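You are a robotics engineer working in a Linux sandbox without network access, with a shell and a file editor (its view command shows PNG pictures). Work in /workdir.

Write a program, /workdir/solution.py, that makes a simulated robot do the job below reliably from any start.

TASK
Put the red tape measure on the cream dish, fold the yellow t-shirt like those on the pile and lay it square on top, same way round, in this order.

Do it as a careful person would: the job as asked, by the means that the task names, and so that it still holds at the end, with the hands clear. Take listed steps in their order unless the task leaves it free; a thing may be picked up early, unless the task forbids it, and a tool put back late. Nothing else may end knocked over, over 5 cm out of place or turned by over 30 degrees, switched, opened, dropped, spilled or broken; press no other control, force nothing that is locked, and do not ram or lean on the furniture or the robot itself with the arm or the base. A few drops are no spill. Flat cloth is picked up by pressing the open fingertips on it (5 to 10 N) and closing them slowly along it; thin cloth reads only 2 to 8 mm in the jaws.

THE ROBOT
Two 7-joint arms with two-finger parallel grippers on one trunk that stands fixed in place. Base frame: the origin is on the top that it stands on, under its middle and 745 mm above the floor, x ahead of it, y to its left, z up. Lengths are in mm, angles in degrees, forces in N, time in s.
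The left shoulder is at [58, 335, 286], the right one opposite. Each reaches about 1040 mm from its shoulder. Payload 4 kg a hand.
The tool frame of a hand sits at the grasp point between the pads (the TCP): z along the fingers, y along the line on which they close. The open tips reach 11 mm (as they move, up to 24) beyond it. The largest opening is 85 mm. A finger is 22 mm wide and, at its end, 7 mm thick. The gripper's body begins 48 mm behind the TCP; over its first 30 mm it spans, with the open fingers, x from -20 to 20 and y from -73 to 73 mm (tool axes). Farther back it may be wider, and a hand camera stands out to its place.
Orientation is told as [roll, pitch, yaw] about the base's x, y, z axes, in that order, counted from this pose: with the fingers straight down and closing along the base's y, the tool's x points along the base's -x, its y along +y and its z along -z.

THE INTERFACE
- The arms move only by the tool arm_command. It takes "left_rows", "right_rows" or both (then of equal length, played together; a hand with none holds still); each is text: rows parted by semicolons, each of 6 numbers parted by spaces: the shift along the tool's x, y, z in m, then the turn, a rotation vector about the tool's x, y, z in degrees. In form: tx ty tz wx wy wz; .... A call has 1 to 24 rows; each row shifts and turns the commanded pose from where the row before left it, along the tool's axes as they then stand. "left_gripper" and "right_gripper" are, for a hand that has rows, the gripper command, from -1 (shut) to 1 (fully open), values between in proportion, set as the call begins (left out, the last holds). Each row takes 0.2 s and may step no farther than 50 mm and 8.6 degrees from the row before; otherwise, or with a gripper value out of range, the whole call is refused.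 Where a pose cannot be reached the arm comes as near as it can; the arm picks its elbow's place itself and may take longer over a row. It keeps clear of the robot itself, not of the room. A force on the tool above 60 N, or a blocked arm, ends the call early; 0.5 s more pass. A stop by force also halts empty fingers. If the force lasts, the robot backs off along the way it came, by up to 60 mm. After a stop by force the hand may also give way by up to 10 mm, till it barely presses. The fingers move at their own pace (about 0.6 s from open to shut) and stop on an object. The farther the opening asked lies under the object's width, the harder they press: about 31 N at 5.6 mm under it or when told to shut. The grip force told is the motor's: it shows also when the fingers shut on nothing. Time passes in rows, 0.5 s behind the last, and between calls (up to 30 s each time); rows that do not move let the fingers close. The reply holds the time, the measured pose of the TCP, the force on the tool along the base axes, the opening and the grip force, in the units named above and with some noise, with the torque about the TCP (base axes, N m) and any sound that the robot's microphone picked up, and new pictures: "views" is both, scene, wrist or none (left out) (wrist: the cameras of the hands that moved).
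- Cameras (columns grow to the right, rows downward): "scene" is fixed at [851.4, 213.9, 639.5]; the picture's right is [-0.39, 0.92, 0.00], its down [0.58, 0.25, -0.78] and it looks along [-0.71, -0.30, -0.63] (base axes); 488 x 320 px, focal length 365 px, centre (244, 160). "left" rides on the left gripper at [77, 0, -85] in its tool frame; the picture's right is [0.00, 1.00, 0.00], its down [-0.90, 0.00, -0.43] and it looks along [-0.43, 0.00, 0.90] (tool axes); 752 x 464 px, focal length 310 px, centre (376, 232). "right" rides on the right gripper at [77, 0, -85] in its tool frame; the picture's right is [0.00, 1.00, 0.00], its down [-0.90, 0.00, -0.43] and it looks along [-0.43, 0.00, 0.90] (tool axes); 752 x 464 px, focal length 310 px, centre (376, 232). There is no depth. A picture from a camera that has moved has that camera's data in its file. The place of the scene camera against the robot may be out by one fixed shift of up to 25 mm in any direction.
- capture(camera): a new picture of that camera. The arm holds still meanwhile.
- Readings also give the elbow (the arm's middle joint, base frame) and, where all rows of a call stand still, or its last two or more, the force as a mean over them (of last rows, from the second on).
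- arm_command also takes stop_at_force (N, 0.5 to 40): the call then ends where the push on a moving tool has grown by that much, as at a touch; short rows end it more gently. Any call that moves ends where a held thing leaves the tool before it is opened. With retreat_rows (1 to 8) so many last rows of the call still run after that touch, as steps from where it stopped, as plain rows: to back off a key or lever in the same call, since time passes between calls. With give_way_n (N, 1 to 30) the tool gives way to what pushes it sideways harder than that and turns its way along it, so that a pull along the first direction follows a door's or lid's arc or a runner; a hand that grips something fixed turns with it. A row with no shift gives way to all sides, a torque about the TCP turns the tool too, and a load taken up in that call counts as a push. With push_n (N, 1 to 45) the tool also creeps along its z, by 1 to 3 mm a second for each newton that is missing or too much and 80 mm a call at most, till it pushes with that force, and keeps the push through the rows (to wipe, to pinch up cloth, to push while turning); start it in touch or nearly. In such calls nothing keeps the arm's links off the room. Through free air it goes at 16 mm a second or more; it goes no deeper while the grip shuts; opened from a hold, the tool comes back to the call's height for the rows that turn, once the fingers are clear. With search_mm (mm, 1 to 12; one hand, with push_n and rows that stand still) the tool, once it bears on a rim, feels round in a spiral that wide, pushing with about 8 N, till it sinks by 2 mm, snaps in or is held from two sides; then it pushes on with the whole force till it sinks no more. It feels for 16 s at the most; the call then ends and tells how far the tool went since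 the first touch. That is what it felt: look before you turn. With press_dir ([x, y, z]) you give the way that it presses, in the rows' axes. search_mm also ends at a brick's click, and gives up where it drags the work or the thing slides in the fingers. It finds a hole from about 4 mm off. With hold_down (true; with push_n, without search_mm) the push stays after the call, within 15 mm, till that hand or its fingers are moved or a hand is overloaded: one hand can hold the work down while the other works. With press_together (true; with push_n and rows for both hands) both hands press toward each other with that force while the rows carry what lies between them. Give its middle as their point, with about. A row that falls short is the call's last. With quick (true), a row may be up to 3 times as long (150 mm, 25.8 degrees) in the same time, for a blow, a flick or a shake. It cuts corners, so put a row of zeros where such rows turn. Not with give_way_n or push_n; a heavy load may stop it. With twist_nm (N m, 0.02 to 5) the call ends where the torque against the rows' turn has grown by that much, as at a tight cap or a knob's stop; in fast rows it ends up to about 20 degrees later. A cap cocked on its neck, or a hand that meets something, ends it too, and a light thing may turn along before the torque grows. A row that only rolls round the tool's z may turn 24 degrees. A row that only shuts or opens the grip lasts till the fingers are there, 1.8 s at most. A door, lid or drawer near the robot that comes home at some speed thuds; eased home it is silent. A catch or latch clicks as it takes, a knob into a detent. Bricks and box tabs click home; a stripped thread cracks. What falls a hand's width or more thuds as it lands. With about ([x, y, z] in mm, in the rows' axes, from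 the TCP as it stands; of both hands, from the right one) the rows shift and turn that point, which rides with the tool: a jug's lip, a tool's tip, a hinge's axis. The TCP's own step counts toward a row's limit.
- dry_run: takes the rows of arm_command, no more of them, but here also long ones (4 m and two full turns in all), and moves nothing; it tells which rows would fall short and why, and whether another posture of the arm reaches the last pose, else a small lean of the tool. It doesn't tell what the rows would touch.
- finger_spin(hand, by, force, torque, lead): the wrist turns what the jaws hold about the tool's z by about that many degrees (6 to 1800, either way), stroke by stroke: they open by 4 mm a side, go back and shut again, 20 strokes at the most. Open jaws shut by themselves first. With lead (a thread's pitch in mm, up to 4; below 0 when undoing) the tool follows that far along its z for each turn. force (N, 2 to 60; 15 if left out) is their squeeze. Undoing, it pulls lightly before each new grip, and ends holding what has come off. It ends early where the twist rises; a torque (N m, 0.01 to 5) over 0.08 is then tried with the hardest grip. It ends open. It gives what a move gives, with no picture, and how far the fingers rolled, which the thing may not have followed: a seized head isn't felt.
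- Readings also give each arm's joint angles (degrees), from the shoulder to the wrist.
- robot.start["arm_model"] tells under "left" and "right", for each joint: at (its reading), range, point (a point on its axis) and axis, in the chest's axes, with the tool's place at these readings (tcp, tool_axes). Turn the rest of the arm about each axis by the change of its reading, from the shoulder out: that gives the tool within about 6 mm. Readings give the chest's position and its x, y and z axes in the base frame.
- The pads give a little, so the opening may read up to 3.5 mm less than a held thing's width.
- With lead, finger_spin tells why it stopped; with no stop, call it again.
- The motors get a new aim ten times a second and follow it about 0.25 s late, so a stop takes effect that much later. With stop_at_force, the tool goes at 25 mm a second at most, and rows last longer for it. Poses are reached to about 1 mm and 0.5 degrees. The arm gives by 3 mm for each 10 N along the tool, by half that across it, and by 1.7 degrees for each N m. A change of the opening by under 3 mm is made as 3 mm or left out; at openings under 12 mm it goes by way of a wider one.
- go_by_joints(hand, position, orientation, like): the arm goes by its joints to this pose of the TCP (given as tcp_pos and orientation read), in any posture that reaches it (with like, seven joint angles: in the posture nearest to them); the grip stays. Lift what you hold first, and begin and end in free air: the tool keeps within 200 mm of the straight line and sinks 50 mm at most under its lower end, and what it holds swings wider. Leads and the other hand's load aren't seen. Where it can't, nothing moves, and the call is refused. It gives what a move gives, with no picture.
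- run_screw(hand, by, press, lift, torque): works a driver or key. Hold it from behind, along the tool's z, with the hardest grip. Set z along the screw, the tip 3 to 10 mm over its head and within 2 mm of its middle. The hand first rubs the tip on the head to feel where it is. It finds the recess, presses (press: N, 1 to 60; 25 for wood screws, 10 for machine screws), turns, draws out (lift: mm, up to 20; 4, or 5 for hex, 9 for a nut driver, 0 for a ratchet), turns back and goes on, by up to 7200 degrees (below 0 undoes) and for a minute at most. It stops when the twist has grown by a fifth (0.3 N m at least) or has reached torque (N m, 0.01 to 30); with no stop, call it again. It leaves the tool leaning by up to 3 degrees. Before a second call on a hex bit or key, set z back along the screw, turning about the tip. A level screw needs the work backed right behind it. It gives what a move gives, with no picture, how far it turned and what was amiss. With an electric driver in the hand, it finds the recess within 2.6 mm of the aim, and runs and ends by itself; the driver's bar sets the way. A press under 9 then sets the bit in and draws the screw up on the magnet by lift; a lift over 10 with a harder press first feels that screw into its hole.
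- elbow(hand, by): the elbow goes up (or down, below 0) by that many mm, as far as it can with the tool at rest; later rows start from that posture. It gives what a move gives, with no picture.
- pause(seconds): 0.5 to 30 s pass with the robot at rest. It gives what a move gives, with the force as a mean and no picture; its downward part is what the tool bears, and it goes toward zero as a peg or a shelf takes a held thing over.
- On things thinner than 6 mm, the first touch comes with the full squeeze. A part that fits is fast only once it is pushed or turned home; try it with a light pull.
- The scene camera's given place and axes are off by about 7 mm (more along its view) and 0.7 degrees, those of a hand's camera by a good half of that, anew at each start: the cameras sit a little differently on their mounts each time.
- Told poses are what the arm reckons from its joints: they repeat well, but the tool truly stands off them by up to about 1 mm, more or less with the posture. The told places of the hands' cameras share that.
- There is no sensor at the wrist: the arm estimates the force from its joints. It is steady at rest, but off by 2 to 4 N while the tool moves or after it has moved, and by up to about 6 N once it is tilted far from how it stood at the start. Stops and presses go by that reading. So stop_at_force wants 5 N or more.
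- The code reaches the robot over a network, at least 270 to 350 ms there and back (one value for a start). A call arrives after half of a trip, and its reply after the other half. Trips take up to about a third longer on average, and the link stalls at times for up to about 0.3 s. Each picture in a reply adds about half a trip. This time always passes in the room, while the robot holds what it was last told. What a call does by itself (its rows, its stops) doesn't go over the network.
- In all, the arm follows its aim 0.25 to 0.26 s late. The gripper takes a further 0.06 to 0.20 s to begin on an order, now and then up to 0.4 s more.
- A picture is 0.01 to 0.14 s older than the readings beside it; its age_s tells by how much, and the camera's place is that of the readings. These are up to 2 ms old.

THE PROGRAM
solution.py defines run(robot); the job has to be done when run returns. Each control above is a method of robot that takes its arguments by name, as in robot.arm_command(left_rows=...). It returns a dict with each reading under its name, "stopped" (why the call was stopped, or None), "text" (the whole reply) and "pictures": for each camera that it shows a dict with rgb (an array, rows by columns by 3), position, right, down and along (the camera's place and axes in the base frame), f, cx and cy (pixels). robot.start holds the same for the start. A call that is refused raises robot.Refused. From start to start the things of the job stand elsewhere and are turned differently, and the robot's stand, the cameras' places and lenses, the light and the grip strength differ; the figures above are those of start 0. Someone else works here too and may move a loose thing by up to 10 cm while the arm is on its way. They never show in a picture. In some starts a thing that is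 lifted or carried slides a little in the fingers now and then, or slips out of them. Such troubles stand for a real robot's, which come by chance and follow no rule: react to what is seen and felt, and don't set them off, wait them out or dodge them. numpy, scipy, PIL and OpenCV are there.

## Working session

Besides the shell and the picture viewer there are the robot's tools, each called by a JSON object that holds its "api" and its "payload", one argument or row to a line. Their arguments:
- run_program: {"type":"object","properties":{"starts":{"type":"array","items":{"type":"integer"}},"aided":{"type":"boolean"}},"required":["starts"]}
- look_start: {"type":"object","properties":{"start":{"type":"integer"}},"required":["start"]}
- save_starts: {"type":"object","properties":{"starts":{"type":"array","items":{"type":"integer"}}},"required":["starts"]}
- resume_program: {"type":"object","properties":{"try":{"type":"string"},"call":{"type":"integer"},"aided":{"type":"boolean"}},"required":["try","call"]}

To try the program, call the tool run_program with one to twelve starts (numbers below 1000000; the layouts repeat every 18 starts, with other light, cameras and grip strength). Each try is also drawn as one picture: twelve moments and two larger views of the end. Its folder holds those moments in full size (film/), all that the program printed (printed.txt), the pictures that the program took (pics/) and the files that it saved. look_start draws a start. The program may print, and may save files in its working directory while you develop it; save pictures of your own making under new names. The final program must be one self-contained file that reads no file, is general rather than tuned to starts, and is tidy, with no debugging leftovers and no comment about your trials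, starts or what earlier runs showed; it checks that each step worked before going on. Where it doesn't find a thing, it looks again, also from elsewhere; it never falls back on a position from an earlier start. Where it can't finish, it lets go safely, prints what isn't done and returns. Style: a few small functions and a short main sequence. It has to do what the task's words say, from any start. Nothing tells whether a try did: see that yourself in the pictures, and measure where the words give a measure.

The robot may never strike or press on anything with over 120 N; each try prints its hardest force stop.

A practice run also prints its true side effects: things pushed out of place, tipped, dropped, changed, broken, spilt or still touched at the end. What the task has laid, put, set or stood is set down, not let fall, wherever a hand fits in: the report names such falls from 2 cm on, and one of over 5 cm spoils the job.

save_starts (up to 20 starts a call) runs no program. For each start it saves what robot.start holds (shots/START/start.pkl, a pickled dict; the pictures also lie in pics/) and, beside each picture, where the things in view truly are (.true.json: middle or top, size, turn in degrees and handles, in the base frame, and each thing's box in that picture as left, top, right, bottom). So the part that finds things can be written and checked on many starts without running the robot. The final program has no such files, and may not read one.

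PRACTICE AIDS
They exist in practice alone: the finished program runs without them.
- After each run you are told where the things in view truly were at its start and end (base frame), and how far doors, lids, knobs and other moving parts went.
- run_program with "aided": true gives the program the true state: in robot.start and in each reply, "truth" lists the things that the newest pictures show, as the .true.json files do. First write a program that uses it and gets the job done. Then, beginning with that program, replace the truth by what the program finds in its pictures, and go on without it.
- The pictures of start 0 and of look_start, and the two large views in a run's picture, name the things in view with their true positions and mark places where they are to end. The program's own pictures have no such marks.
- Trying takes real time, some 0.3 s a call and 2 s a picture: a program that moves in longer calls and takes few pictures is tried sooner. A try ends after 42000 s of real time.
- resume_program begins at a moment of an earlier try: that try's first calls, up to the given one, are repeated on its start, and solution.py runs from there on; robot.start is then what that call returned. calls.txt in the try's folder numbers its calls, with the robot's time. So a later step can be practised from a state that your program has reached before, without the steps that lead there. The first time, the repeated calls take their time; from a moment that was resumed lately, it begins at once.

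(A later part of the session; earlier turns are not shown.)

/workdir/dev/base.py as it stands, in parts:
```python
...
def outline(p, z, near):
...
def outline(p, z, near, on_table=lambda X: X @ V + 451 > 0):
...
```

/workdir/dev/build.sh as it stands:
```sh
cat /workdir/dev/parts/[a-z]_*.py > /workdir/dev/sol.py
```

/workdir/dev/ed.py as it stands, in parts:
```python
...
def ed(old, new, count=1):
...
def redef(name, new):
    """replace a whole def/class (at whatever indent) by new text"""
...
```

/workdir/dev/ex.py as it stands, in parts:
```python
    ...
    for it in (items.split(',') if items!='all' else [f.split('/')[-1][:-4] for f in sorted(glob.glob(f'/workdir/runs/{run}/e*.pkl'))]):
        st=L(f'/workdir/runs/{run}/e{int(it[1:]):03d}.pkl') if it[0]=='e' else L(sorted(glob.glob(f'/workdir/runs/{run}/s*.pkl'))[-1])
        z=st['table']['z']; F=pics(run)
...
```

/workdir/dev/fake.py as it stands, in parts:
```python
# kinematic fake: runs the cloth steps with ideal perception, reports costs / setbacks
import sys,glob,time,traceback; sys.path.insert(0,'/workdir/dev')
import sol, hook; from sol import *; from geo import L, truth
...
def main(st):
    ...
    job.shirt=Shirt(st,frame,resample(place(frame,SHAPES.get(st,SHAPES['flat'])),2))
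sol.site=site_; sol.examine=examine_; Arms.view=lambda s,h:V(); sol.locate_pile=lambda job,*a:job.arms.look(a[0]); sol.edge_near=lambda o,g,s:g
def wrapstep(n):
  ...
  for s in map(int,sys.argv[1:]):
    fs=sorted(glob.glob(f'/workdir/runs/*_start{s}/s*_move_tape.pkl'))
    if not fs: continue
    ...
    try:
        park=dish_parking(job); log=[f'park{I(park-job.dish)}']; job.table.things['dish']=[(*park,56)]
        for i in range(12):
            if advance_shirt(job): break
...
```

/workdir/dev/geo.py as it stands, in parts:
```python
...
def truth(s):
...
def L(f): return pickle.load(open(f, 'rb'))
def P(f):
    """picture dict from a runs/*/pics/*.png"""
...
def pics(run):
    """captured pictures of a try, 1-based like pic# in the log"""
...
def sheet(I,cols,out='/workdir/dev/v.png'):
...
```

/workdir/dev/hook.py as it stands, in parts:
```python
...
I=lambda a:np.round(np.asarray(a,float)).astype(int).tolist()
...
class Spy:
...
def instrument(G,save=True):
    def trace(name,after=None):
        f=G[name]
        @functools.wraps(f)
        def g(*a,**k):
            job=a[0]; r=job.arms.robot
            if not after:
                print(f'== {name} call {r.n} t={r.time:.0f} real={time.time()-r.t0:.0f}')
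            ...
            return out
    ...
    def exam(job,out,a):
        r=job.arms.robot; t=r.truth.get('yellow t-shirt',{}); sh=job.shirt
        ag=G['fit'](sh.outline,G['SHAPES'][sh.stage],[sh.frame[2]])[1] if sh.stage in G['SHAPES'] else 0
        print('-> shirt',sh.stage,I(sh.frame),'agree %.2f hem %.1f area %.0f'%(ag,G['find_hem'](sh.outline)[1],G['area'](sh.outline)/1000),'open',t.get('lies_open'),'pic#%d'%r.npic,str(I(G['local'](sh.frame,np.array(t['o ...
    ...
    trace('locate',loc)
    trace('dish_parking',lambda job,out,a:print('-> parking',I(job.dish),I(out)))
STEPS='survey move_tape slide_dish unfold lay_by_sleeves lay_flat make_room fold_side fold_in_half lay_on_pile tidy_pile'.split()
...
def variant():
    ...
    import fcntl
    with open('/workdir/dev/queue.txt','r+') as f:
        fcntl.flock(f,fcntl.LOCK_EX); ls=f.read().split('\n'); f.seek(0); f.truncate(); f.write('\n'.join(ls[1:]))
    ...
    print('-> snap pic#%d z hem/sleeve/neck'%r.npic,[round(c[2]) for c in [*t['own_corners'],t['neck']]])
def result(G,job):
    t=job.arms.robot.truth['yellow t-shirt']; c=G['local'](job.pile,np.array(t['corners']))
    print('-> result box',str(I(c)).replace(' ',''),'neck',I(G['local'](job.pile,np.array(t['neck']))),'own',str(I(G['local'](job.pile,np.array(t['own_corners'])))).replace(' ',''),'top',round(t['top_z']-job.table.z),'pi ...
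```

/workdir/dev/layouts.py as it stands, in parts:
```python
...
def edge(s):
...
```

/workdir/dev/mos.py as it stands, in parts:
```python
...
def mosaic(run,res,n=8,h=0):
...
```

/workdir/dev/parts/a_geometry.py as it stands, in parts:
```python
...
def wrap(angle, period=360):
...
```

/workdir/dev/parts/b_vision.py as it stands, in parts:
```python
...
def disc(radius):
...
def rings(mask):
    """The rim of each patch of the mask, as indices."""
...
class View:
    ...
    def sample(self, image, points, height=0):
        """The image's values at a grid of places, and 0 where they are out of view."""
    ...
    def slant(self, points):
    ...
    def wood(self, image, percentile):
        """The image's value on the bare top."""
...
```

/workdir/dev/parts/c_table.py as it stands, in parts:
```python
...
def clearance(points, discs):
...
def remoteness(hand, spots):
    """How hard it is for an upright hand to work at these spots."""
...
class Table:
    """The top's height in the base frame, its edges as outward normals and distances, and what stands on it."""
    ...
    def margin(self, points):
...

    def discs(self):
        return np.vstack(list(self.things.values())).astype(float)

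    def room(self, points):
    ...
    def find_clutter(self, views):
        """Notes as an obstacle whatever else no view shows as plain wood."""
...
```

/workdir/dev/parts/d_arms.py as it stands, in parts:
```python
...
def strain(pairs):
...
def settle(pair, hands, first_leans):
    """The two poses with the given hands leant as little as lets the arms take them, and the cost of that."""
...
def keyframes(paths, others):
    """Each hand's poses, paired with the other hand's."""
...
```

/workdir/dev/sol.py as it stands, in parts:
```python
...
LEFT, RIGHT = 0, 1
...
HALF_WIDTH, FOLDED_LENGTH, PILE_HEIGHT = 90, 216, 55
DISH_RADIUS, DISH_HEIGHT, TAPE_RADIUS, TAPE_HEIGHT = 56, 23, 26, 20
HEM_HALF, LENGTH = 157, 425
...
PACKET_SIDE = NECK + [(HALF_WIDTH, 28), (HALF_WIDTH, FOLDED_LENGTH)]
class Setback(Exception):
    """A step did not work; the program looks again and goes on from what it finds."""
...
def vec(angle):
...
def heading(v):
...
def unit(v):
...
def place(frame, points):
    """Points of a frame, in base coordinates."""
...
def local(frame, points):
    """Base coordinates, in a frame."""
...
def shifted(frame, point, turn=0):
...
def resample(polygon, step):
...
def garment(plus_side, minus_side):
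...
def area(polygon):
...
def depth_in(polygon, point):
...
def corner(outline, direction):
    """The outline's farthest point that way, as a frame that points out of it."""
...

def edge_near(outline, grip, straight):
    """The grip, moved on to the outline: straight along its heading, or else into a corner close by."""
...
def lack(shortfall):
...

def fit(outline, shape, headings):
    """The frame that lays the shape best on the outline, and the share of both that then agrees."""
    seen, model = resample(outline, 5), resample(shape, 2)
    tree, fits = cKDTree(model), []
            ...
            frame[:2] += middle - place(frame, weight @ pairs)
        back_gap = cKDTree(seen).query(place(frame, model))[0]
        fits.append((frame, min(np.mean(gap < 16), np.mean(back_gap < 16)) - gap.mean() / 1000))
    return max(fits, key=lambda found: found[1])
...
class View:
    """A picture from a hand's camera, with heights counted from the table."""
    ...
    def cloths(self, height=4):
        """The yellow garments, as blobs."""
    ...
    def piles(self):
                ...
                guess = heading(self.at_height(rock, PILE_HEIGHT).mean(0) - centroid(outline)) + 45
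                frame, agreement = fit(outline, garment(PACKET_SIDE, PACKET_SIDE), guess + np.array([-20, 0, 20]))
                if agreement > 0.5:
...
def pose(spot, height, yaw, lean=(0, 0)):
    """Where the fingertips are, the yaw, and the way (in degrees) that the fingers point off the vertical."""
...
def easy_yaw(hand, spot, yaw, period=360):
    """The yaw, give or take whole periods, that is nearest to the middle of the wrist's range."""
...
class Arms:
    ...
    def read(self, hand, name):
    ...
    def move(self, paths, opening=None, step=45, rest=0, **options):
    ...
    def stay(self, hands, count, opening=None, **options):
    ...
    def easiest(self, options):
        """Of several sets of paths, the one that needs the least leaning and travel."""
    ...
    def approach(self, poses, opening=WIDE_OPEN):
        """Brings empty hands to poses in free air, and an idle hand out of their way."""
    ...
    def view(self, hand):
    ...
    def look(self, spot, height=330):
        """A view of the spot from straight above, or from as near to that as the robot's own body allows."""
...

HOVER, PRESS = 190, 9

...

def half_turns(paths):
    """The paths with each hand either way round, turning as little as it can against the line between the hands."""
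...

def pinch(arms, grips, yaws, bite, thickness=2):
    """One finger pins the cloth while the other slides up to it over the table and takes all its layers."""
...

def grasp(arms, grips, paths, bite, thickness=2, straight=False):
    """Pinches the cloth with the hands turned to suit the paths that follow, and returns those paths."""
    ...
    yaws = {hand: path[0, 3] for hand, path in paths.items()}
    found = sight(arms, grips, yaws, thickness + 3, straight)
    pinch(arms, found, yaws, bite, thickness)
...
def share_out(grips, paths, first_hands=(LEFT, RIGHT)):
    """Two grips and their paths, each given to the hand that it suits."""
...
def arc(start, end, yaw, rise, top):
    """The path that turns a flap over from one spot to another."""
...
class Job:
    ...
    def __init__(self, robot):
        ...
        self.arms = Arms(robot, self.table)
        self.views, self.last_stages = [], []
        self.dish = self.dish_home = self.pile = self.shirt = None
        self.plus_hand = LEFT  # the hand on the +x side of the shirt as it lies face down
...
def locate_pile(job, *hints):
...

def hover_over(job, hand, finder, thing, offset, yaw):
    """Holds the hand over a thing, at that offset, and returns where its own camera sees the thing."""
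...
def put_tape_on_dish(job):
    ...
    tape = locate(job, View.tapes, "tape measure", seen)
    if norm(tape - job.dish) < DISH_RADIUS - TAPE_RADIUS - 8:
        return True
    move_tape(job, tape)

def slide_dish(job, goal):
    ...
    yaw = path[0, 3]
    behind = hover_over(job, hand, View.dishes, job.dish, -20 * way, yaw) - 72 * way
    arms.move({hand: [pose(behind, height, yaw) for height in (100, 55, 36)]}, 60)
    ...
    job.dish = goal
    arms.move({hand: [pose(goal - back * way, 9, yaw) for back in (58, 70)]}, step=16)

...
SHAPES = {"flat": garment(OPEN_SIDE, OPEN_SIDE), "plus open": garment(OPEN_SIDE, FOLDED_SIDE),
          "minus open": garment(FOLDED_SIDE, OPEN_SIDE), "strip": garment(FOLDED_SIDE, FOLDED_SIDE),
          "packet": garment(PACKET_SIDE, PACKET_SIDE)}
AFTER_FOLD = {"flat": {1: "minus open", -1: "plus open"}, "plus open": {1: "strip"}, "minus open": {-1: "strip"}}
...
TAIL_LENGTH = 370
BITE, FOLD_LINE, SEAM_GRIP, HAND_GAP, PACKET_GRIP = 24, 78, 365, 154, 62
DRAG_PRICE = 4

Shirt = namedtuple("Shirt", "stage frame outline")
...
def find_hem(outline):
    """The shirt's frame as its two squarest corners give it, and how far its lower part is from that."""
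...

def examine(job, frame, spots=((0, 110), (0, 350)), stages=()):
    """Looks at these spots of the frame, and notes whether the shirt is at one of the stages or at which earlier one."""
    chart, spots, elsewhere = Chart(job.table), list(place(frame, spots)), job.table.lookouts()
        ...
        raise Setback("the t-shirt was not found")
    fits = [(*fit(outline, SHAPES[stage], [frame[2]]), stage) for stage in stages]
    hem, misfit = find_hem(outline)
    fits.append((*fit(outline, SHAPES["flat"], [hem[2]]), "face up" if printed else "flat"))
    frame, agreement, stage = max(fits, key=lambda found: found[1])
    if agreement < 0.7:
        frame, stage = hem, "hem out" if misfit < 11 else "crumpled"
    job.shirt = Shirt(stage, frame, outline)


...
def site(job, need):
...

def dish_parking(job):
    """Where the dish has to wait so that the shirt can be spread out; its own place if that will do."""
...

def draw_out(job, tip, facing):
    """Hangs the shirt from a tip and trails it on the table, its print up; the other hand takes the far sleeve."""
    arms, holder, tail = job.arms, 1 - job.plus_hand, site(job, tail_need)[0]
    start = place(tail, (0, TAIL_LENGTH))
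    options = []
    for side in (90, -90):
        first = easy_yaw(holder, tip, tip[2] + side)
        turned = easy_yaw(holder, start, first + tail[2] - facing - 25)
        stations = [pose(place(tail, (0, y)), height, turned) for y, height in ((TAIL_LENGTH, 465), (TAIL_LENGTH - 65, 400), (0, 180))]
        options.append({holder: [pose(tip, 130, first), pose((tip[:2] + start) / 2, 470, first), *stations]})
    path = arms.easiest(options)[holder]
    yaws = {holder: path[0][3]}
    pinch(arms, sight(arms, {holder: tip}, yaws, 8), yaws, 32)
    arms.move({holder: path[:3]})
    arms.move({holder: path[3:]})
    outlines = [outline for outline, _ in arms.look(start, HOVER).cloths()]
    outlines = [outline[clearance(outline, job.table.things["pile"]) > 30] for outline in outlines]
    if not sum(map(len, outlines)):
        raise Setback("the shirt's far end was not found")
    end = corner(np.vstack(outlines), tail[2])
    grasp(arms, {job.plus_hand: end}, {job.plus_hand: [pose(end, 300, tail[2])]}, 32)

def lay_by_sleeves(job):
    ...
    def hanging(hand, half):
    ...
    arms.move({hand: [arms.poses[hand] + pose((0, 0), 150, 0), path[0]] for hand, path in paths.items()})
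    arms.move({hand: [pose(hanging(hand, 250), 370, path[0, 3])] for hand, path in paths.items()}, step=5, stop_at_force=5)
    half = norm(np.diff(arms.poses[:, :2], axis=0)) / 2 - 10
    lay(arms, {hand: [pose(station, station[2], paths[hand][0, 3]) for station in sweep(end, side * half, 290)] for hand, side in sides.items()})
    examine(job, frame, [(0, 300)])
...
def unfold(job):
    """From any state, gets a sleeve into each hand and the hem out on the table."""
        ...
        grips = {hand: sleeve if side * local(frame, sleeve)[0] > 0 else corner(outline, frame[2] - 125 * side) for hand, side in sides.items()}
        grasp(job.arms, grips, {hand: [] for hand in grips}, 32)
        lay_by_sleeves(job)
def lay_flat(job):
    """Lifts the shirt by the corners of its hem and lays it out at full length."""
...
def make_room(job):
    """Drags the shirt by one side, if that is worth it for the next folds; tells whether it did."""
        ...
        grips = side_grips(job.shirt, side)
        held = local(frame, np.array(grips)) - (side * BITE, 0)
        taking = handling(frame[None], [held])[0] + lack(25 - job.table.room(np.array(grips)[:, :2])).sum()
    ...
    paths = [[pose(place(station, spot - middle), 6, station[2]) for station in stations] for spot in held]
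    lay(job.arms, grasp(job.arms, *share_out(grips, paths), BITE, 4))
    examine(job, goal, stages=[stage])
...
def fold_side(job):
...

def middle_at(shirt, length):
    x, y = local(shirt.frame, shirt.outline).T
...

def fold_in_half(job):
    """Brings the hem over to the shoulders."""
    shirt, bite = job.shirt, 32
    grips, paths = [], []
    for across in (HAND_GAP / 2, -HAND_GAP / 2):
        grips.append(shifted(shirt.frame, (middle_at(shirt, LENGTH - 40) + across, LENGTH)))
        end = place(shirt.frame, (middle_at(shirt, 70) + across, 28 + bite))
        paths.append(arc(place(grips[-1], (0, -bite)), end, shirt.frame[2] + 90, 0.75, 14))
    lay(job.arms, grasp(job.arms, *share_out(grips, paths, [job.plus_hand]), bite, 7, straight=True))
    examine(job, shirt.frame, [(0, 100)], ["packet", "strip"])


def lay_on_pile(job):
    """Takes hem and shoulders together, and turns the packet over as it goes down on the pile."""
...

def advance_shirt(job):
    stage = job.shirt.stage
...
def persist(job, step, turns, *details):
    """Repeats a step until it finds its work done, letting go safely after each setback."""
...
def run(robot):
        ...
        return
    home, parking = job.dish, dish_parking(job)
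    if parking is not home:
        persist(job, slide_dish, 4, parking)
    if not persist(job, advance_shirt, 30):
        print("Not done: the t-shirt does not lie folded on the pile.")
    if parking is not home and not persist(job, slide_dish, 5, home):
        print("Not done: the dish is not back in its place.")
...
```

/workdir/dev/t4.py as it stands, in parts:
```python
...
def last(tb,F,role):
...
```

```bash
cd /workdir/dev; python3 - <<'E'
from ed import *
s=open('parts/c_table.py').read(); open('parts/c_table.py','w').write(s.rstrip('\n')+'\n\n\n')
# fit with hidden parts
ed('''def fit(outline, shape, headings):
    """The frame that lays the shape best on the outline, and the share of both that then agrees."""
    seen, model = resample(outline, 5), resample(shape, 2)''','''def fit(table, outline, shape, headings):
    """The frame that lays the shape best on the outline, and the share of both that then agrees."""
    seen, model = table.inside(resample(outline, 5)), resample(shape, 2)''')
ed('''query(place(frame, model))[0]
        fits.append((frame, min(np.mean(gap < 16), np.mean(back_gap < 16))''','''query(table.inside(place(frame, model)))[0]
        fits.append((frame, min(np.mean(gap < 19), np.mean(back_gap < 19))''')
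ed('''fit(outline, garment(PACKET_SIDE''','''fit(self.table, outline, garment(PACKET_SIDE''')
ed('''    def discs(self):''','''    def inside(self, points):
        return points[self.margin(points) > 7]

    def discs(self):''')
ed('''    fits = [(*fit(outline, SHAPES[stage], [frame[2]]), stage) for stage in stages]
    hem, misfit = find_hem(outline)
    fits.append((*fit(outline, SHAPES["flat"], [hem[2]]), "face up" if printed else "flat"))
    frame, agreement, stage = max(fits, key=lambda found: found[1])
    if agreement < 0.7:
        frame, stage = hem, "hem out" if misfit < 11 else "crumpled"
    job.shirt = Shirt(stage, frame, outline)
''','''    job.shirt = recognise(job.table, outline, printed, stages, frame[2])
''')
ed('''def examine(job''','''def recognise(table, outline, printed, stages, direction):
    """The shirt, at one of the stages that are expected of it or else at an earlier one."""
    hem, misfit = find_hem(outline)
    fits = [(*fit(table, outline, SHAPES[stage], [direction]), stage) for stage in stages]
    fits.append((*fit(table, outline, SHAPES["flat"], [hem[2]]), "face up" if printed else "flat"))
    frame, agreement, stage = max(fits, key=lambda found: found[1])
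    if agreement > 0.72:
        return Shirt(stage, frame, outline)
    across = local(hem, outline)[:, 0]
    sleeves_out = min(across.max(), -across.min()) > HEM_HALF + 10 and np.ptp(across) > 380
    return Shirt("hem out" if misfit < 12 and sleeves_out and area(outline) > 80000 else "crumpled", hem, outline)


def examine(job''')
ed('''    """Looks at these spots of the frame, and notes whether the shirt is at one of the stages or at which earlier one."""''','''    """Looks at these spots of the frame, and at others until the whole shirt has been seen."""''')
ed('''BITE, FOLD_LINE, SEAM_GRIP, HAND_GAP, PACKET_GRIP = 24, 78, 365, 154, 62''','''BITE, FOLD_LINE, SEAM_GRIP, HAND_GAP = 24, 83, 365, 154
HEM_LANDING, PACKET_GRIP, PACKET_TOP, END_LEAN = 50, 76, 68, 20''')
redef('dish_parking','''
def push_need(table, starts, goals, shirt):
    """How hard it is to push the dish straight from the starts to the goals, past the shirt."""
    middle, radius = cv2.minEnclosingCircle(shirt.outline.astype(np.float32))
    others = [(*middle, radius - 10), *(disc for name, discs in table.things.items() if name != "dish" for disc in discs)]
    way, track = unit(goals - starts), np.linspace(starts, goals, 12)
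    fingers = np.array([starts - PUSH_FROM * way, goals - DISH_RADIUS * way])
    gaps = np.vstack([np.minimum(clearance(track, others), table.margin(track)) - DISH_RADIUS, clearance(fingers, others) - 30])
    return lack(12 - gaps).sum(0) + np.minimum(remoteness(LEFT, fingers).sum(0), remoteness(RIGHT, fingers).sum(0)) / 2


def dish_parking(job):
    """Where the dish has to wait so that the shirt can be spread out; its own place if that will do."""
    def sites(*dishes):
        job.table.things["dish"] = [(*dish, DISH_RADIUS) for dish in dishes]
        return [site(job, need) for need in (tail_need, hem_out_need, flat_need)]

    spots = job.table.spots(15)
    pushing = push_need(job.table, job.dish, spots, job.shirt) + push_need(job.table, spots, job.dish, job.shirt)
    nearness = sum(lack(420 - norm(spots - place(frame, (0, LENGTH / 2)), axis=1)) / 20 for frame, _ in sites()[1:])
    best = np.argmin(pushing + nearness + norm(spots - job.dish, axis=1) / 200)
    parked_cost, home_cost = (sum(cost for _, cost in sites(dish)) for dish in (spots[best], job.dish))
    return spots[best] if parked_cost + pushing[best] + PUSH_PRICE < home_cost else job.dish
''')
ed('''DRAG_PRICE = 4''','''DRAG_PRICE, PUSH_PRICE = 4, 3''')
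ed('''        return np.vstack(list(self.things.values())).astype(float)''','''        return np.array([disc for discs in self.things.values() for disc in discs], float)''')
ed('''-20 * way, yaw) - 72 * way''','''-20 * way, yaw) - PUSH_FROM * way''')
ed('''for back in (58, 70)]''','''for back in (DISH_RADIUS + 2, PUSH_FROM)]''')
ed('''def hover_over(''','''PUSH_FROM = 72


def hover_over(''')
ed('''    if norm(tape - job.dish) < DISH_RADIUS - TAPE_RADIUS - 8:
''','''    if norm(tape - job.dish) < DISH_RADIUS - TAPE_RADIUS - 8:
        job.table.things.pop("shirt", None)
''')
# draw_out
ed('''def half_turns(paths):''','''def roomy(table, grip, bite):
    """The grip on a tip of cloth, swung round the inner finger until the outer one has room on the table."""
    swung = {turn: shifted(shifted(grip, (0, -bite), turn), (0, bite)) for turn in (0, 25, -25, 50, -50, 75, -75)}
    return swung[max(swung, key=lambda turn: min(table.room(place(swung[turn], (0, 20))), 50) - abs(turn) / 20)]


def half_turns(paths):''')
redef('draw_out','''
def draw_out(job, tip, facing):
    """Hangs the shirt from a tip and trails it on the table, its print up; the other hand takes the far sleeve."""
    arms, holder, tail = job.arms, 1 - job.plus_hand, site(job, tail_need)[0]
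    tip, start = roomy(job.table, tip, TIP_BITE), place(tail, (0, TAIL_LENGTH))
    options = []
    for side in (90, -90):
        first = easy_yaw(holder, tip, tip[2] + side)
        turned = easy_yaw(holder, start, first + tail[2] - facing - 25)
        stations = [pose(place(tail, (0, y)), height, turned) for y, height in ((TAIL_LENGTH, 465), (TAIL_LENGTH - 65, 400), (0, 180))]
        options.append({holder: [pose(tip, 130, first), pose((tip[:2] + start) / 2, 470, first), *stations]})
    path = arms.easiest(options)[holder]
    yaws = {holder: path[0][3]}
    pinch(arms, sight(arms, {holder: tip}, yaws, 8), yaws, TIP_BITE)
    arms.move({holder: path[:3]})
    arms.move({holder: path[3:]})
    trailing = place(tail, (0, TAIL_LENGTH - 90))
    outlines = [outline for outline, _ in arms.look(start, HOVER).cloths() if depth_in(outline, trailing) > -50]
    end = roomy(job.table, corner(beside_pile(job.table, outlines), tail[2]), TIP_BITE)
    grasp(arms, {job.plus_hand: end}, {job.plus_hand: [pose(end, 300, tail[2])]}, TIP_BITE)
''')
redef('sight','''
def beside_pile(table, outlines):
    points = np.vstack([np.empty((0, 2)), *outlines])
    points = points[clearance(points, table.things["pile"]) > 20]
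    if not len(points):
        raise Setback("no cloth under the hand")
    return points


def sight(arms, grips, yaws, height):
    """The grips, moved along their headings to where each hand's own camera finds the edge."""
    arms.approach({hand: pose(grip, HOVER, yaws[hand]) for hand, grip in grips.items()})
    return {hand: edge_near(beside_pile(arms.table, [outline for outline, _ in arms.view(hand).cloths(height)]), grip)
            for hand, grip in grips.items()}
''')
redef('edge_near','''
def edge_near(outline, grip):
    """The grip, moved along its heading on to the outline."""
    across, out = local(grip, outline).T
    merit = np.where(np.hypot(2 * across, out) < 40, out - 3 * np.abs(across), -np.inf)
    if np.isinf(merit).all():
        raise Setback("the cloth's edge is not where it was")
    return shifted(grip, (0, out[merit.argmax()]))
''')
ed('''thickness=2, straight=False):''','''thickness=2):''')
ed('''thickness + 3, straight)''','''thickness + 3)''')
ed('''HOVER, PRESS = 190, 9''','''HOVER, PRESS, TIP_BITE = 190, 9, 32''')
ed('''{hand: [] for hand in grips}, 32)''','''{hand: [] for hand in grips}, TIP_BITE)''')
# stretch
ed('''pose(hanging(hand, 250), 370''','''pose(hanging(hand, 218), 370''')
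ed('''/ 2 - 10
    lay(''','''/ 2 - 8
    lay(''')
# lay / release
redef('lay','''
def lay(arms, paths, way=None, stroke=40):
    """Carries the held cloth along the paths, lets go at their end and strokes its edge down."""
    arms.move(paths, step=36)
    arms.holding.clear()
    arms.stay(paths, 1, 28)
    ways = {hand: vec(heading(path[-1] - path[-3]) if way is None else way) for hand, path in paths.items()}
    arms.move({hand: [arms.poses[hand] + pose((stroke + out) * ways[hand], up, 0) for out, up in ((-22, 4), (0, 15), (5, 100))]
               for hand in paths})
''')
redef('release','')
ed('''*share_out(grips, paths), BITE, 4))''','''*share_out(grips, paths), DRAG_BITE, 3), grips[0][2] + goal[2] - frame[2])''')
ed('''- (side * BITE, 0)''','''- (side * DRAG_BITE, 0)''')
ed('''BITE, FOLD_LINE, SEAM_GRIP, HAND_GAP = 24,''','''BITE, DRAG_BITE, FOLD_LINE, SEAM_GRIP, HAND_GAP = 24, 19,''')
redef('middle_at','''
def span_at(shirt, length):
    """The middle of the folded shirt at that length, and how far from it the hands take hold."""
    x, y = local(shirt.frame, shirt.outline).T
    x = x[np.argsort(np.abs(y - length))[:40]]
    return (x.min() + x.max()) / 2, np.clip(np.ptp(x) / 2 - 13, 60, HAND_GAP / 2)
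''')
redef('fold_in_half','''
def fold_in_half(job):
    """Brings the hem over to the shoulders."""
    shirt, bite = job.shirt, 32
    middle, half = span_at(shirt, LENGTH - 35)
    grips, paths = [], []
    for across in (half, -half):
        grips.append(shifted(shirt.frame, (middle + across, LENGTH)))
        end = place(shirt.frame, (span_at(shirt, 80)[0] + across, HEM_LANDING + bite))
        paths.append(arc(place(grips[-1], (0, -bite)), end, shirt.frame[2] + 90, 0.75, 14))
    lay(job.arms, grasp(job.arms, *share_out(grips, paths, [job.plus_hand]), bite, 4.5))
    examine(job, shirt.frame, [(0, 100)], ["packet", "strip"])
''')
redef('lay_on_pile','''
def turn_over(packet, pile, across):
    """The path that lifts the packet by its shoulders until it hangs, and lays it on the pile from its fold on."""
    hang, angles = (LENGTH + HEM_LANDING) / 2 - PACKET_GRIP - 10, np.linspace(0, 1.57, 12)
    up = [pose(place(packet, (across, PACKET_GRIP + 0.7 * hang * (1 - np.cos(angle)))), 8 + (hang + 20) * np.sin(angle),
               packet[2] + 90, 16 * np.cos(angle) * vec(packet[2])) for angle in angles[1::2]]
    down = [pose(place(pile, (-across, PACKET_GRIP + hang - (hang + 8) * np.sin(angle))), PACKET_TOP + hang * np.cos(angle) ** 1.3,
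                 pile[2] + 90, END_LEAN * np.sin(angle) * vec(pile[2])) for angle in angles]
    return up + [pose(end, PACKET_TOP + hang + 20, end[3]) for end in (up[-1], down[0])] + down


def lay_on_pile(job):
    """Takes hem and shoulders together, and turns the packet face up as it goes down on the pile."""
    locate_pile(job, place(job.pile, (0, FOLDED_LENGTH / 2)))
    middle, half = span_at(job.shirt, PACKET_GRIP)
    packet = shifted(job.shirt.frame, (middle, 0))
    grips = [shifted(packet, (across, 22), 180) for across in (half, -half)]
    paths = [turn_over(packet, job.pile, across) for across in (half, -half)]
    paths = grasp(job.arms, *share_out(grips, paths, [job.plus_hand]), PACKET_GRIP - 24, 6.5)
    if min(job.arms.read(hand, "gripper_width") for hand in paths) < 4:
        raise Setback("the fingers missed the lower layers")
    job.arms.move({hand: path[:8] for hand, path in paths.items()}, step=32)
    lay(job.arms, {hand: path[8:] for hand, path in paths.items()}, stroke=PACKET_GRIP)
    job.arms.look(place(job.pile, (0, FOLDED_LENGTH / 2)), 380)
    return True
''')
redef('advance_shirt','''
def shift_dish(job, goal):
    return norm(goal - job.dish) < 25 or persist(job, slide_dish, 5, goal)


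def advance_shirt(job):
    """Takes the shirt one stage on from where it is; where a stage will not give way, it begins afresh."""
    stage = job.shirt.stage
    if stage == "unknown":
        examine(job, job.shirt.frame, stages=[stage for stage in job.stages[-1:] if stage in SHAPES])
        return
    if job.stages[-3:] == [stage] * 3 or stage == "hem out" and job.stages[-2:] == [stage] * 2:
        stage = "crumpled"
    job.stages.append(stage)
    try:
        if stage in ("crumpled", "face up"):
            shift_dish(job, job.parking)
            unfold(job)
        elif stage == "hem out":
            lay_flat(job)
        elif stage == "packet":
            if push_need(job.table, job.dish, job.home[None], job.shirt)[0] < 2:
                shift_dish(job, job.home)
            return lay_on_pile(job)
        elif not make_room(job):
            fold_in_half(job) if stage == "strip" else fold_side(job)
    except Setback:
        job.shirt = job.shirt._replace(stage="unknown")
        raise
''')
ed('''    home, parking = job.dish, dish_parking(job)
    if parking is not home:
        persist(job, slide_dish, 4, parking)
''','''    job.home, job.parking = job.dish, dish_parking(job)
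''')
ed('''    if parking is not home and not persist(job, slide_dish, 5, home):''','''    if not shift_dish(job, job.home):''')
ed('''self.views, self.last_stages = [], []
        self.dish = self.dish_home =''','''self.views, self.stages = [], []
        self.dish = self.home = self.parking =''')
ed('''"packet": garment(PACKET_SIDE, PACKET_SIDE)}''','''"packet": garment(PACKET_SIDE, PACKET_SIDE) * (1, 1.1)}''')
for f in ('d_arms',):
    s=open(f'parts/{f}.py').read(); open(f'parts/{f}.py','w').write(s.rstrip('\n')+'\n\n\n')
s=open('hook.py').read()
s=s.replace("G['fit'](sh.outline","G['fit'](job.table,sh.outline")
s=s.replace("""    trace('dish_parking',""","""    trace('calibrate',lambda job,out,a:print('-> calib',np.round(job.table.camera_shifts[a[1]],1)))
    trace('lay_on_pile',lambda job,out,a:result(G,job))
    trace('dish_parking',""")
s=s.replace("""def result(G,job):
""","""def result(G,job):
    if 'yellow t-shirt' not in job.arms.robot.truth: return
""")
open('hook.py','w').write(s)
s=open('fake.py').read()
s=s.replace("sol.edge_near=lambda o,g,s:g","sol.edge_near=lambda o,g:g; sol.shift_dish=lambda job,g:log.append('dish')")
s=s.replace("""    try:
        park=dish_parking(job); log=[f'park{I(park-job.dish)}']; job.table.things['dish']=[(*park,56)]""","""    from geo import P,pics
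    job.table.things['tape']=[(*truth(s)['red tape measure']['centre'][:2],26)]; job.table.things.pop('clutter',0); job.table.find_clutter([View(P(f),int('right' in f),job.table) for f in pics(fs[-1].split('/')[-2])[1:9]]); del job.table.things['tape'],job.table.things['shirt']
    try:
        job.home=job.dish; park=job.parking=dish_parking(job); log=[f'clutter{len(job.table.things.get("clutter",[]))} park{I(job.dish)}>{I(park)}']; job.dish=park; job.table.things['dish']=[(*park,56)]; pickle.dump((vars(job.table),job.home,last),open(f'/tmp/fk{s}.pkl','wb'))""").replace("import sys,glob","import pickle,sys,glob")
open('fake.py','w').write(s)
E
bash build.sh; cat > t7.py <<'E'
import sys; sys.path.insert(0,'/workdir/dev')
from sol import *
from geo import *
for a in "025_3:e85,e104 025_9:e98,e118 025_15:e74,e94 025_17:e112,e132 025_2:e155,e172,e192 025_5:e133,e158,e178 025_6:e120,e138,e157,e175 025_9:e163,e194 025_17:e161,e178".split():
    run,items=a.split(':'); run=run.replace('_','_start')
    for it in items.split(','):
        st=L(f'/workdir/runs/{run}/e{int(it[1:]):03d}.pkl'); t=Table(); vars(t).update(st['table']); stage,f,ol=st['shirt']
        hem,m=find_hem(ol); x=local(hem,ol)[:,0]
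        print(run[9:],it,stage,'->',recognise(t,ol,False,[],0).stage,'%.0f %.0f a%.0f flat %.2f strip %.2f'%(x.min(),x.max(),area(ol)/1000,fit(t,ol,SHAPES['flat'],[hem[2]])[1],fit(t,ol,SHAPES['strip'],range(0,360,90))[1]))
E
python3 t7.py
```

```text
3 e85 hem out -> hem out -234 222 a105 flat 0.62 strip 0.32
3 e104 flat -> flat -227 239 a138 flat 0.99 strip 0.30
9 e98 hem out -> hem out -209 224 a103 flat 0.59 strip 0.32
9 e118 flat -> flat -204 219 a133 flat 0.81 strip 0.39
15 e74 hem out -> hem out -262 202 a100 flat 0.62 strip 0.27
15 e94 flat -> flat -230 260 a142 flat 0.99 strip 0.27
17 e112 hem out -> hem out -214 229 a93 flat 0.41 strip 0.34
17 e132 flat -> flat -215 202 a137 flat 0.87 strip 0.29
2 e155 hem out -> crumpled -219 204 a64 flat 0.23 strip 0.44
2 e172 hem out -> crumpled -207 161 a64 flat 0.21 strip 0.36
2 e192 hem out -> hem out -196 270 a114 flat 0.63 strip 0.33
5 e133 hem out -> crumpled -185 158 a63 flat 0.34 strip 0.41
5 e158 hem out -> hem out -238 197 a119 flat 0.46 strip 0.37
5 e178 crumpled -> crumpled -231 209 a124 flat 0.42 strip 0.42
6 e120 hem out -> crumpled -175 202 a69 flat 0.19 strip 0.52
6 e138 hem out -> crumpled -165 176 a83 flat 0.34 strip 0.60
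6 e157 hem out -> crumpled -154 165 a102 flat 0.49 strip 0.53
6 e175 hem out -> crumpled -161 162 a102 flat 0.48 strip 0.50
9 e163 crumpled -> crumpled -237 190 a64 flat 0.10 strip 0.77
9 e194 hem out -> crumpled -194 213 a68 flat 0.20 strip 0.62
17 e161 strip -> crumpled -257 177 a65 flat 0.24 strip 0.81
17 e178 crumpled -> crumpled -258 174 a63 flat 0.24 strip 0.74
```

```bash
cd /workdir/dev; export OMP_NUM_THREADS=1; (python3 fake.py 0 1 2 3 4 5 6 > /tmp/f1 2>&1 &  python3 fake.py 7 9 10 11 13 15 17 > /tmp/f2 2>&1; wait); cat /tmp/f1 /tmp/f2
```

```text
0 t=186 cpu=9 clutter85 park[343, 208]>[510, 495] dish tail[553,-47,140]:0 draw_out(34s,L21) hem_out[147,267,320]:0 lay_by_sleeves(20s,L21) flat[493,-103,132]:2 lay_flat(30s,L24) fold_side(23s,L8) fold_side(23s,L21) fold_in_half(22s,L20) dish lay_on_pile(34s,L32)
1 t=186 cpu=9 clutter99 park[330, 226]>[465, 435] dish tail[562,50,180]:0 draw_out(34s,L6) hem_out[75,179,328]:0 lay_by_sleeves(19s,L12) flat[481,-135,130]:2 lay_flat(31s,L26) fold_side(23s,L5) fold_side(27s,L14) fold_in_half(22s,L19) dish lay_on_pile(31s,L24)
2 t=212 cpu=11 clutter106 park[433, 381]>[433, 381] dish tail[590,-63,160]:0 draw_out(33s,L8) hem_out[75,-151,40]:5 lay_by_sleeves(17s,L14) flat[380,-246,114]:16 lay_flat(37s,L31) fold_side(22s,L6) make_room(23s,L8) fold_side(27s,L21) fold_in_half(22s,L18) dish lay_on_pile(31s,L20)
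3 t=205 cpu=10 clutter100 park[349, 139]>[345, 390] dish tail[416,-254,120]:0 draw_out(34s,L14) hem_out[111,155,314]:3 lay_by_sleeves(21s,L16) flat[388,-258,114]:13 lay_flat(30s,L33) fold_side(22s,L9) make_room(23s,L8) fold_side(22s,L14) fold_in_half(22s,L19) lay_on_pile(31s,L23)
4 t=231 cpu=10 clutter56 park[310, 270]>[390, 495] dish tail[147,-87,40]:0 draw_out(35s,L17) hem_out[79,203,330]:0 lay_by_sleeves(18s,L21) flat[497,-107,134]:5 lay_flat(31s,L25) fold_side(23s,L7) fold_side(22s,L19) make_room(22s,L10) make_room(23s,L8) fold_in_half(21s,L9) lay_on_pile(34s,L28)
5 t=237 cpu=10 clutter46 park[325, 48]>[225, 360] dish tail[376,-214,120]:0 draw_out(33s,L14) hem_out[43,163,328]:7 lay_by_sleeves(17s,L17) flat[468,106,234]:13 lay_flat(35s,L23) fold_side(27s,L16) make_room(23s,L13) fold_side(22s,L9) make_room(21s,L9) fold_in_half(23s,L19) lay_on_pile(37s,L30)
6 t=195 cpu=7 clutter67 park[391, 437]>[391, 437] dish tail[602,90,180]:0 draw_out(33s,L8) hem_out[625,-115,138]:0 lay_by_sleeves(19s,L13) flat[485,239,216]:10 lay_flat(38s,L30) fold_side(24s,L13) fold_side(23s,L6) fold_in_half(22s,L20) dish lay_on_pile(36s,L39)
7 t=276 cpu=11 clutter33 park[40, 174]>[40, 174] dish tail[239,-507,90]:0 draw_out(37s,L11) hem_out[-50,-270,0]:51 lay_by_sleeves(19s,L20) flat[335,-227,103]:63 lay_flat(36s,L28) make_room(24s,L25) fold_side(25s,L15) make_room(24s,L21) fold_side(25s,L20) make_room(22s,L11) fold_in_half(23s,L18) lay_on_pile(40s,L86)
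9 t=258 cpu=13 clutter81 park[257, 248]>[375, 525] dish tail[473,-167,140]:0 draw_out(33s,L11) hem_out[78,259,334]:0 lay_by_sleeves(21s,L11) flat[513,-59,136]:6 lay_flat(32s,L22) fold_side(25s,L10) make_room(22s,L10) fold_side(23s,L8) make_room(24s,L18) make_room(21s,L8) fold_in_half(23s,L21) dish lay_on_pile(34s,L35)
10 t=263 cpu=11 clutter48 park[38, 196]>[38, 196] dish tail[233,-519,80]:0 draw_out(34s,L10) hem_out[-26,-319,8]:8 lay_by_sleeves(19s,L12) flat[396,166,249]:15 lay_flat(35s,L25) fold_side(23s,L15) make_room(25s,L15) fold_side(24s,L5) make_room(21s,L8) make_room(22s,L16) fold_in_half(22s,L18) lay_on_pile(39s,L37)
11 t=211 cpu=13 clutter127 park[327, 184]>[435, 495] dish tail[513,-127,140]:0 draw_out(33s,L14) hem_out[83,211,332]:0 lay_by_sleeves(20s,L14) flat[496,-110,134]:5 lay_flat(32s,L25) fold_side(23s,L7) fold_side(22s,L14) make_room(22s,L9) fold_in_half(23s,L17) dish lay_on_pile(35s,L27)
13 t=229 cpu=12 clutter104 park[347, 125]>[465, 555] dish tail[602,90,180]:0 draw_out(33s,L8) hem_out[131,327,317]:0 lay_by_sleeves(18s,L13) flat[497,-103,134]:5 lay_flat(31s,L24) fold_side(23s,L8) fold_side(22s,L17) make_room(22s,L10) make_room(23s,L8) fold_in_half(21s,L9) lay_on_pile(36s,L32)
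15 t=239 cpu=12 clutter92 park[309, 457]>[309, 457] dish tail[456,-134,120]:0 draw_out(33s,L14) hem_out[135,339,317]:0 lay_by_sleeves(17s,L14) flat[472,-102,124]:5 lay_flat(31s,L24) fold_side(26s,L8) fold_side(27s,L16) make_room(23s,L10) make_room(22s,L13) fold_in_half(25s,L10) dish lay_on_pile(36s,L35)
17 t=176 cpu=6 clutter28 park[506, -161]>[506, -161] dish tail[513,147,220]:0 draw_out(35s,L12) hem_out[666,117,160]:0 lay_by_sleeves(19s,L12) flat[175,-51,40]:4 lay_flat(37s,L49) fold_side(24s,L5) fold_side(24s,L7) fold_in_half(22s,L11) dish SETBACK the arms have no way there ['advance_shirt:1264', 'lay_on_pile:1236', 'move:603', 'route:545']
```

```bash
cd /workdir/dev; cat > t8.py <<'E'
import sys; sys.path.insert(0,'/workdir/dev')
from sol import *
from geo import *
from mos import mosaic
I=[]; res=4.5
for s in sys.argv[1:]:
    run=sorted(glob.glob(f'/workdir/runs/*_start{s}/s*_move_tape.pkl'))[-1].split('/')[-2]
    im,X,st=mosaic(run,res); t,home,last=L(f'/tmp/fk{s}.pkl'); px=lambda q:((np.asarray(q)[...,:2]-X[0,0])/res)[...,::-1].astype(np.int32)
    for k,ds in t['things'].items():
        for d in ds: cv2.circle(im,tuple(px(d).tolist()),max(2,int(d[2]/res)),(0,255,0),1)
    cv2.polylines(im,[px(place(last['flat_need'],SHAPES['flat']))],True,(255,255,0),1)
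    im=im[20:260,40:410].copy(); cv2.putText(im,run,(3,12),0,0.42,(0,255,0),1); I.append(im)
sheet(I,4)
E
python3 t8.py 0 2 3 4 5 6 7 9 10 13 15 17
```

```text
(no output)
```

View /workdir/dev/v.png

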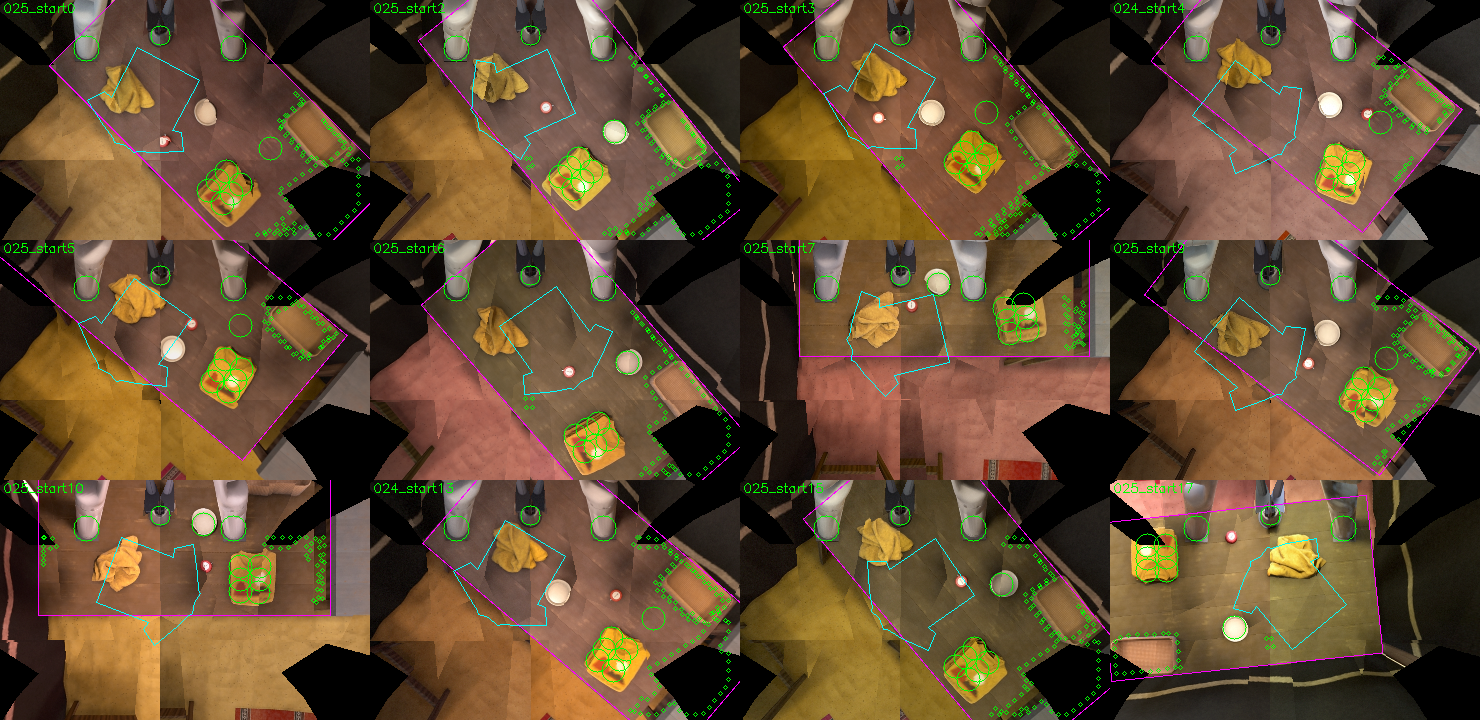

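```bash
cd /workdir/dev; python3 - <<'E'
from ed import *
redef('find_clutter','''
    def find_clutter(self, views):
        """Notes as an obstacle whatever else no view shows as plain wood."""
        grid = np.dstack(np.mgrid[100:800:5.0, -800:800:5.0])
        contrast = np.full(grid.shape[:2], np.nan)
        for view in views:
            red = cv2.medianBlur(view.rgb, 5)[..., 0] + np.float32(6)
            seen = (view.sample(view.clear, grid, 30) > 0.9) & (view.slant(grid) < 1.5)
            contrast[seen] = np.fmin(contrast, view.sample(cv2.dilate(red, disc(5)) / cv2.erode(red, disc(5)), grid, 30))[seen]
        for ring in rings((contrast > 1.42) & (self.margin(grid) > 25) & (clearance(grid, self.discs()) > 45)):
            if area(grid[ring]) > 900:
                self.things.setdefault("clutter", []).extend((*spot, 5) for spot in resample(grid[ring], 40))
''')
E
bash build.sh; cat > t9.py <<'E'
from fake import *
for s in map(int,sys.argv[1:]):
    job=main(L(sorted(glob.glob(f'/workdir/runs/*_start{s}/s*_move_tape.pkl'))[-1])); print(s,I(job.pile))
    ph=job.plus_hand; paths={h:np.array(turn_over(job.pile,job.pile,75 if h==ph else -75))[[7,8,10,13,16,19]] for h in (0,1)}
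    paths={h:np.vstack([p]+[p[-1]+pose(-vec(job.pile[2])*o,u,0) for o,u in((40,4),(76,15),(81,100))]) for h,p in paths.items()}
    for opt in half_turns(paths):
        out=[];last=None
        for key in keyframes(opt,None):
            k,c=settle(key,opt,key[:,4:] if last is None else last); last=k[:,4:]; out.append(f'{I(k[0,4:])}{I(k[1,4:])}{strain(k[None])[0]:.0f}'.replace(' ',''))
        if abs(wrap(opt[0][0,3]-opt[1][0,3]))<10 or s in(7,17): print('  ',I([opt[0][0,3],opt[1][0,3]]),*out)
E
python3 t9.py 7 17 10 5 0
```

```text
7 [85, 504, 10]
   [100, 100] [0,0][-3,34]0 [0,0][-3,33]0 [4,1][-7,31]0 [2,7][-7,31]0 [1,10][-5,32]0 [-1,5][-8,28]0 [-4,4][-19,20]0 [-7,3][-44,19]0 [-9,11][-77,34]0
   [100, 280] [0,0][2,32]0 [0,0][4,30]0 [3,0][7,25]0 [-4,-5][5,20]0 [-6,-3][-2,22]0 [-4,0][-6,24]0 [-4,4][-20,22]0 [-7,3][-42,18]0 [-9,11][-79,35]0
   [280, 100] [0,0][-3,34]0 [0,0][-3,33]0 [6,1][-7,31]0 [13,2][-7,31]0 [16,3][-5,32]0 [13,2][-8,28]0 [7,2][-19,20]0 [0,2][-44,19]0 [0,4][-77,34]0
   [280, 280] [0,0][2,32]0 [0,0][4,30]0 [6,1][7,25]0 [13,2][7,19]0 [16,3][0,16]0 [13,2][-3,14]0 [7,2][-16,14]0 [0,2][-42,18]0 [0,4][-79,35]0
17 [303, -507, 181]
   [271, 271] [-68,-29][-16,-11]1 [-69,-29][-16,-9]1 [-44,-29][-13,-6]0 [-23,-31][-13,0]0 [-22,-28][-18,0]0 [-21,-26][-20,0]0 [-21,-26][-20,0]0 [-18,-27][-20,0]0 [-19,-31][-20,0]0
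   [271, 91] [-68,-29][0,0]1 [-69,-29][0,0]1 [-44,-29][-6,0]0 [-23,-31][-13,0]0 [-22,-28][-18,0]0 [-21,-26][-20,0]0 [-21,-26][-20,0]0 [-18,-27][-20,0]0 [-19,-31][-20,0]0
   [91, 271] [-81,-35][-16,-11]0 [-78,-34][-16,-9]0 [-40,-24][-13,-6]0 [-13,-19][-16,7]0 [-14,-19][-18,7]0 [-15,-19][-20,7]0 [-17,-23][-20,2]0 [-13,-24][-20,0]0 [-5,-24][-20,0]0
   [91, 91] [-77,-33][0,0]0 [-78,-34][0,0]0 [-40,-24][-6,0]0 [-13,-19][-13,0]0 [-14,-19][-18,0]0 [-15,-19][-20,0]0 [-13,-21][-20,0]0 [-13,-24][-20,0]0 [-5,-24][-20,0]0
10 [175, 407, -1]
   [89, 89] [0,0][-5,25]0 [0,0][-6,23]0 [6,0][-6,25]0 [12,1][-4,27]0 [7,1][-2,28]0 [1,-2][2,29]0 [-3,-4][-1,29]0 [-6,-6][-5,29]0 [0,4][-23,22]0
   [269, 269] [0,0][7,13]0 [0,0][6,12]0 [6,0][6,8]0 [13,0][13,0]0 [14,-6][11,0]0 [16,-14][12,6]0 [18,-17][4,8]0 [19,-17][-5,29]0 [17,-4][-25,13]0
5 [353, 359, -30]
   [60, 60] [0,0][1,33]0 [0,0][1,32]0 [5,-3][2,33]0 [11,-7][7,34]0 [11,-3][6,32]0 [11,-1][6,30]0 [10,1][4,31]0 [10,2][2,33]0 [10,2][4,39]0
   [240, 240] [0,0][3,4]0 [0,0][2,3]0 [5,-3][6,-2]0 [11,-7][11,-7]0 [16,-9][16,-9]0 [17,-10][17,-10]0 [17,-10][17,-10]0 [17,-10][15,-9]0 [17,-10][17,-6]0
0 [602, 368, -44]
   [46, 46] [18,0][16,40]0 [17,0][17,38]0 [11,-4][17,39]0 [9,-7][17,39]0 [13,-2][19,37]0 [18,0][19,35]0 [18,2][17,37]0 [18,4][15,39]0 [13,4][18,43]0
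   [226, 226] [18,0][19,19]0 [17,0][19,17]0 [11,-4][21,13]0 [9,-9][21,9]0 [13,-13][26,3]0 [14,-14][28,1]0 [14,-14][24,5]0 [14,-14][29,4]0 [14,-14][28,8]0
```

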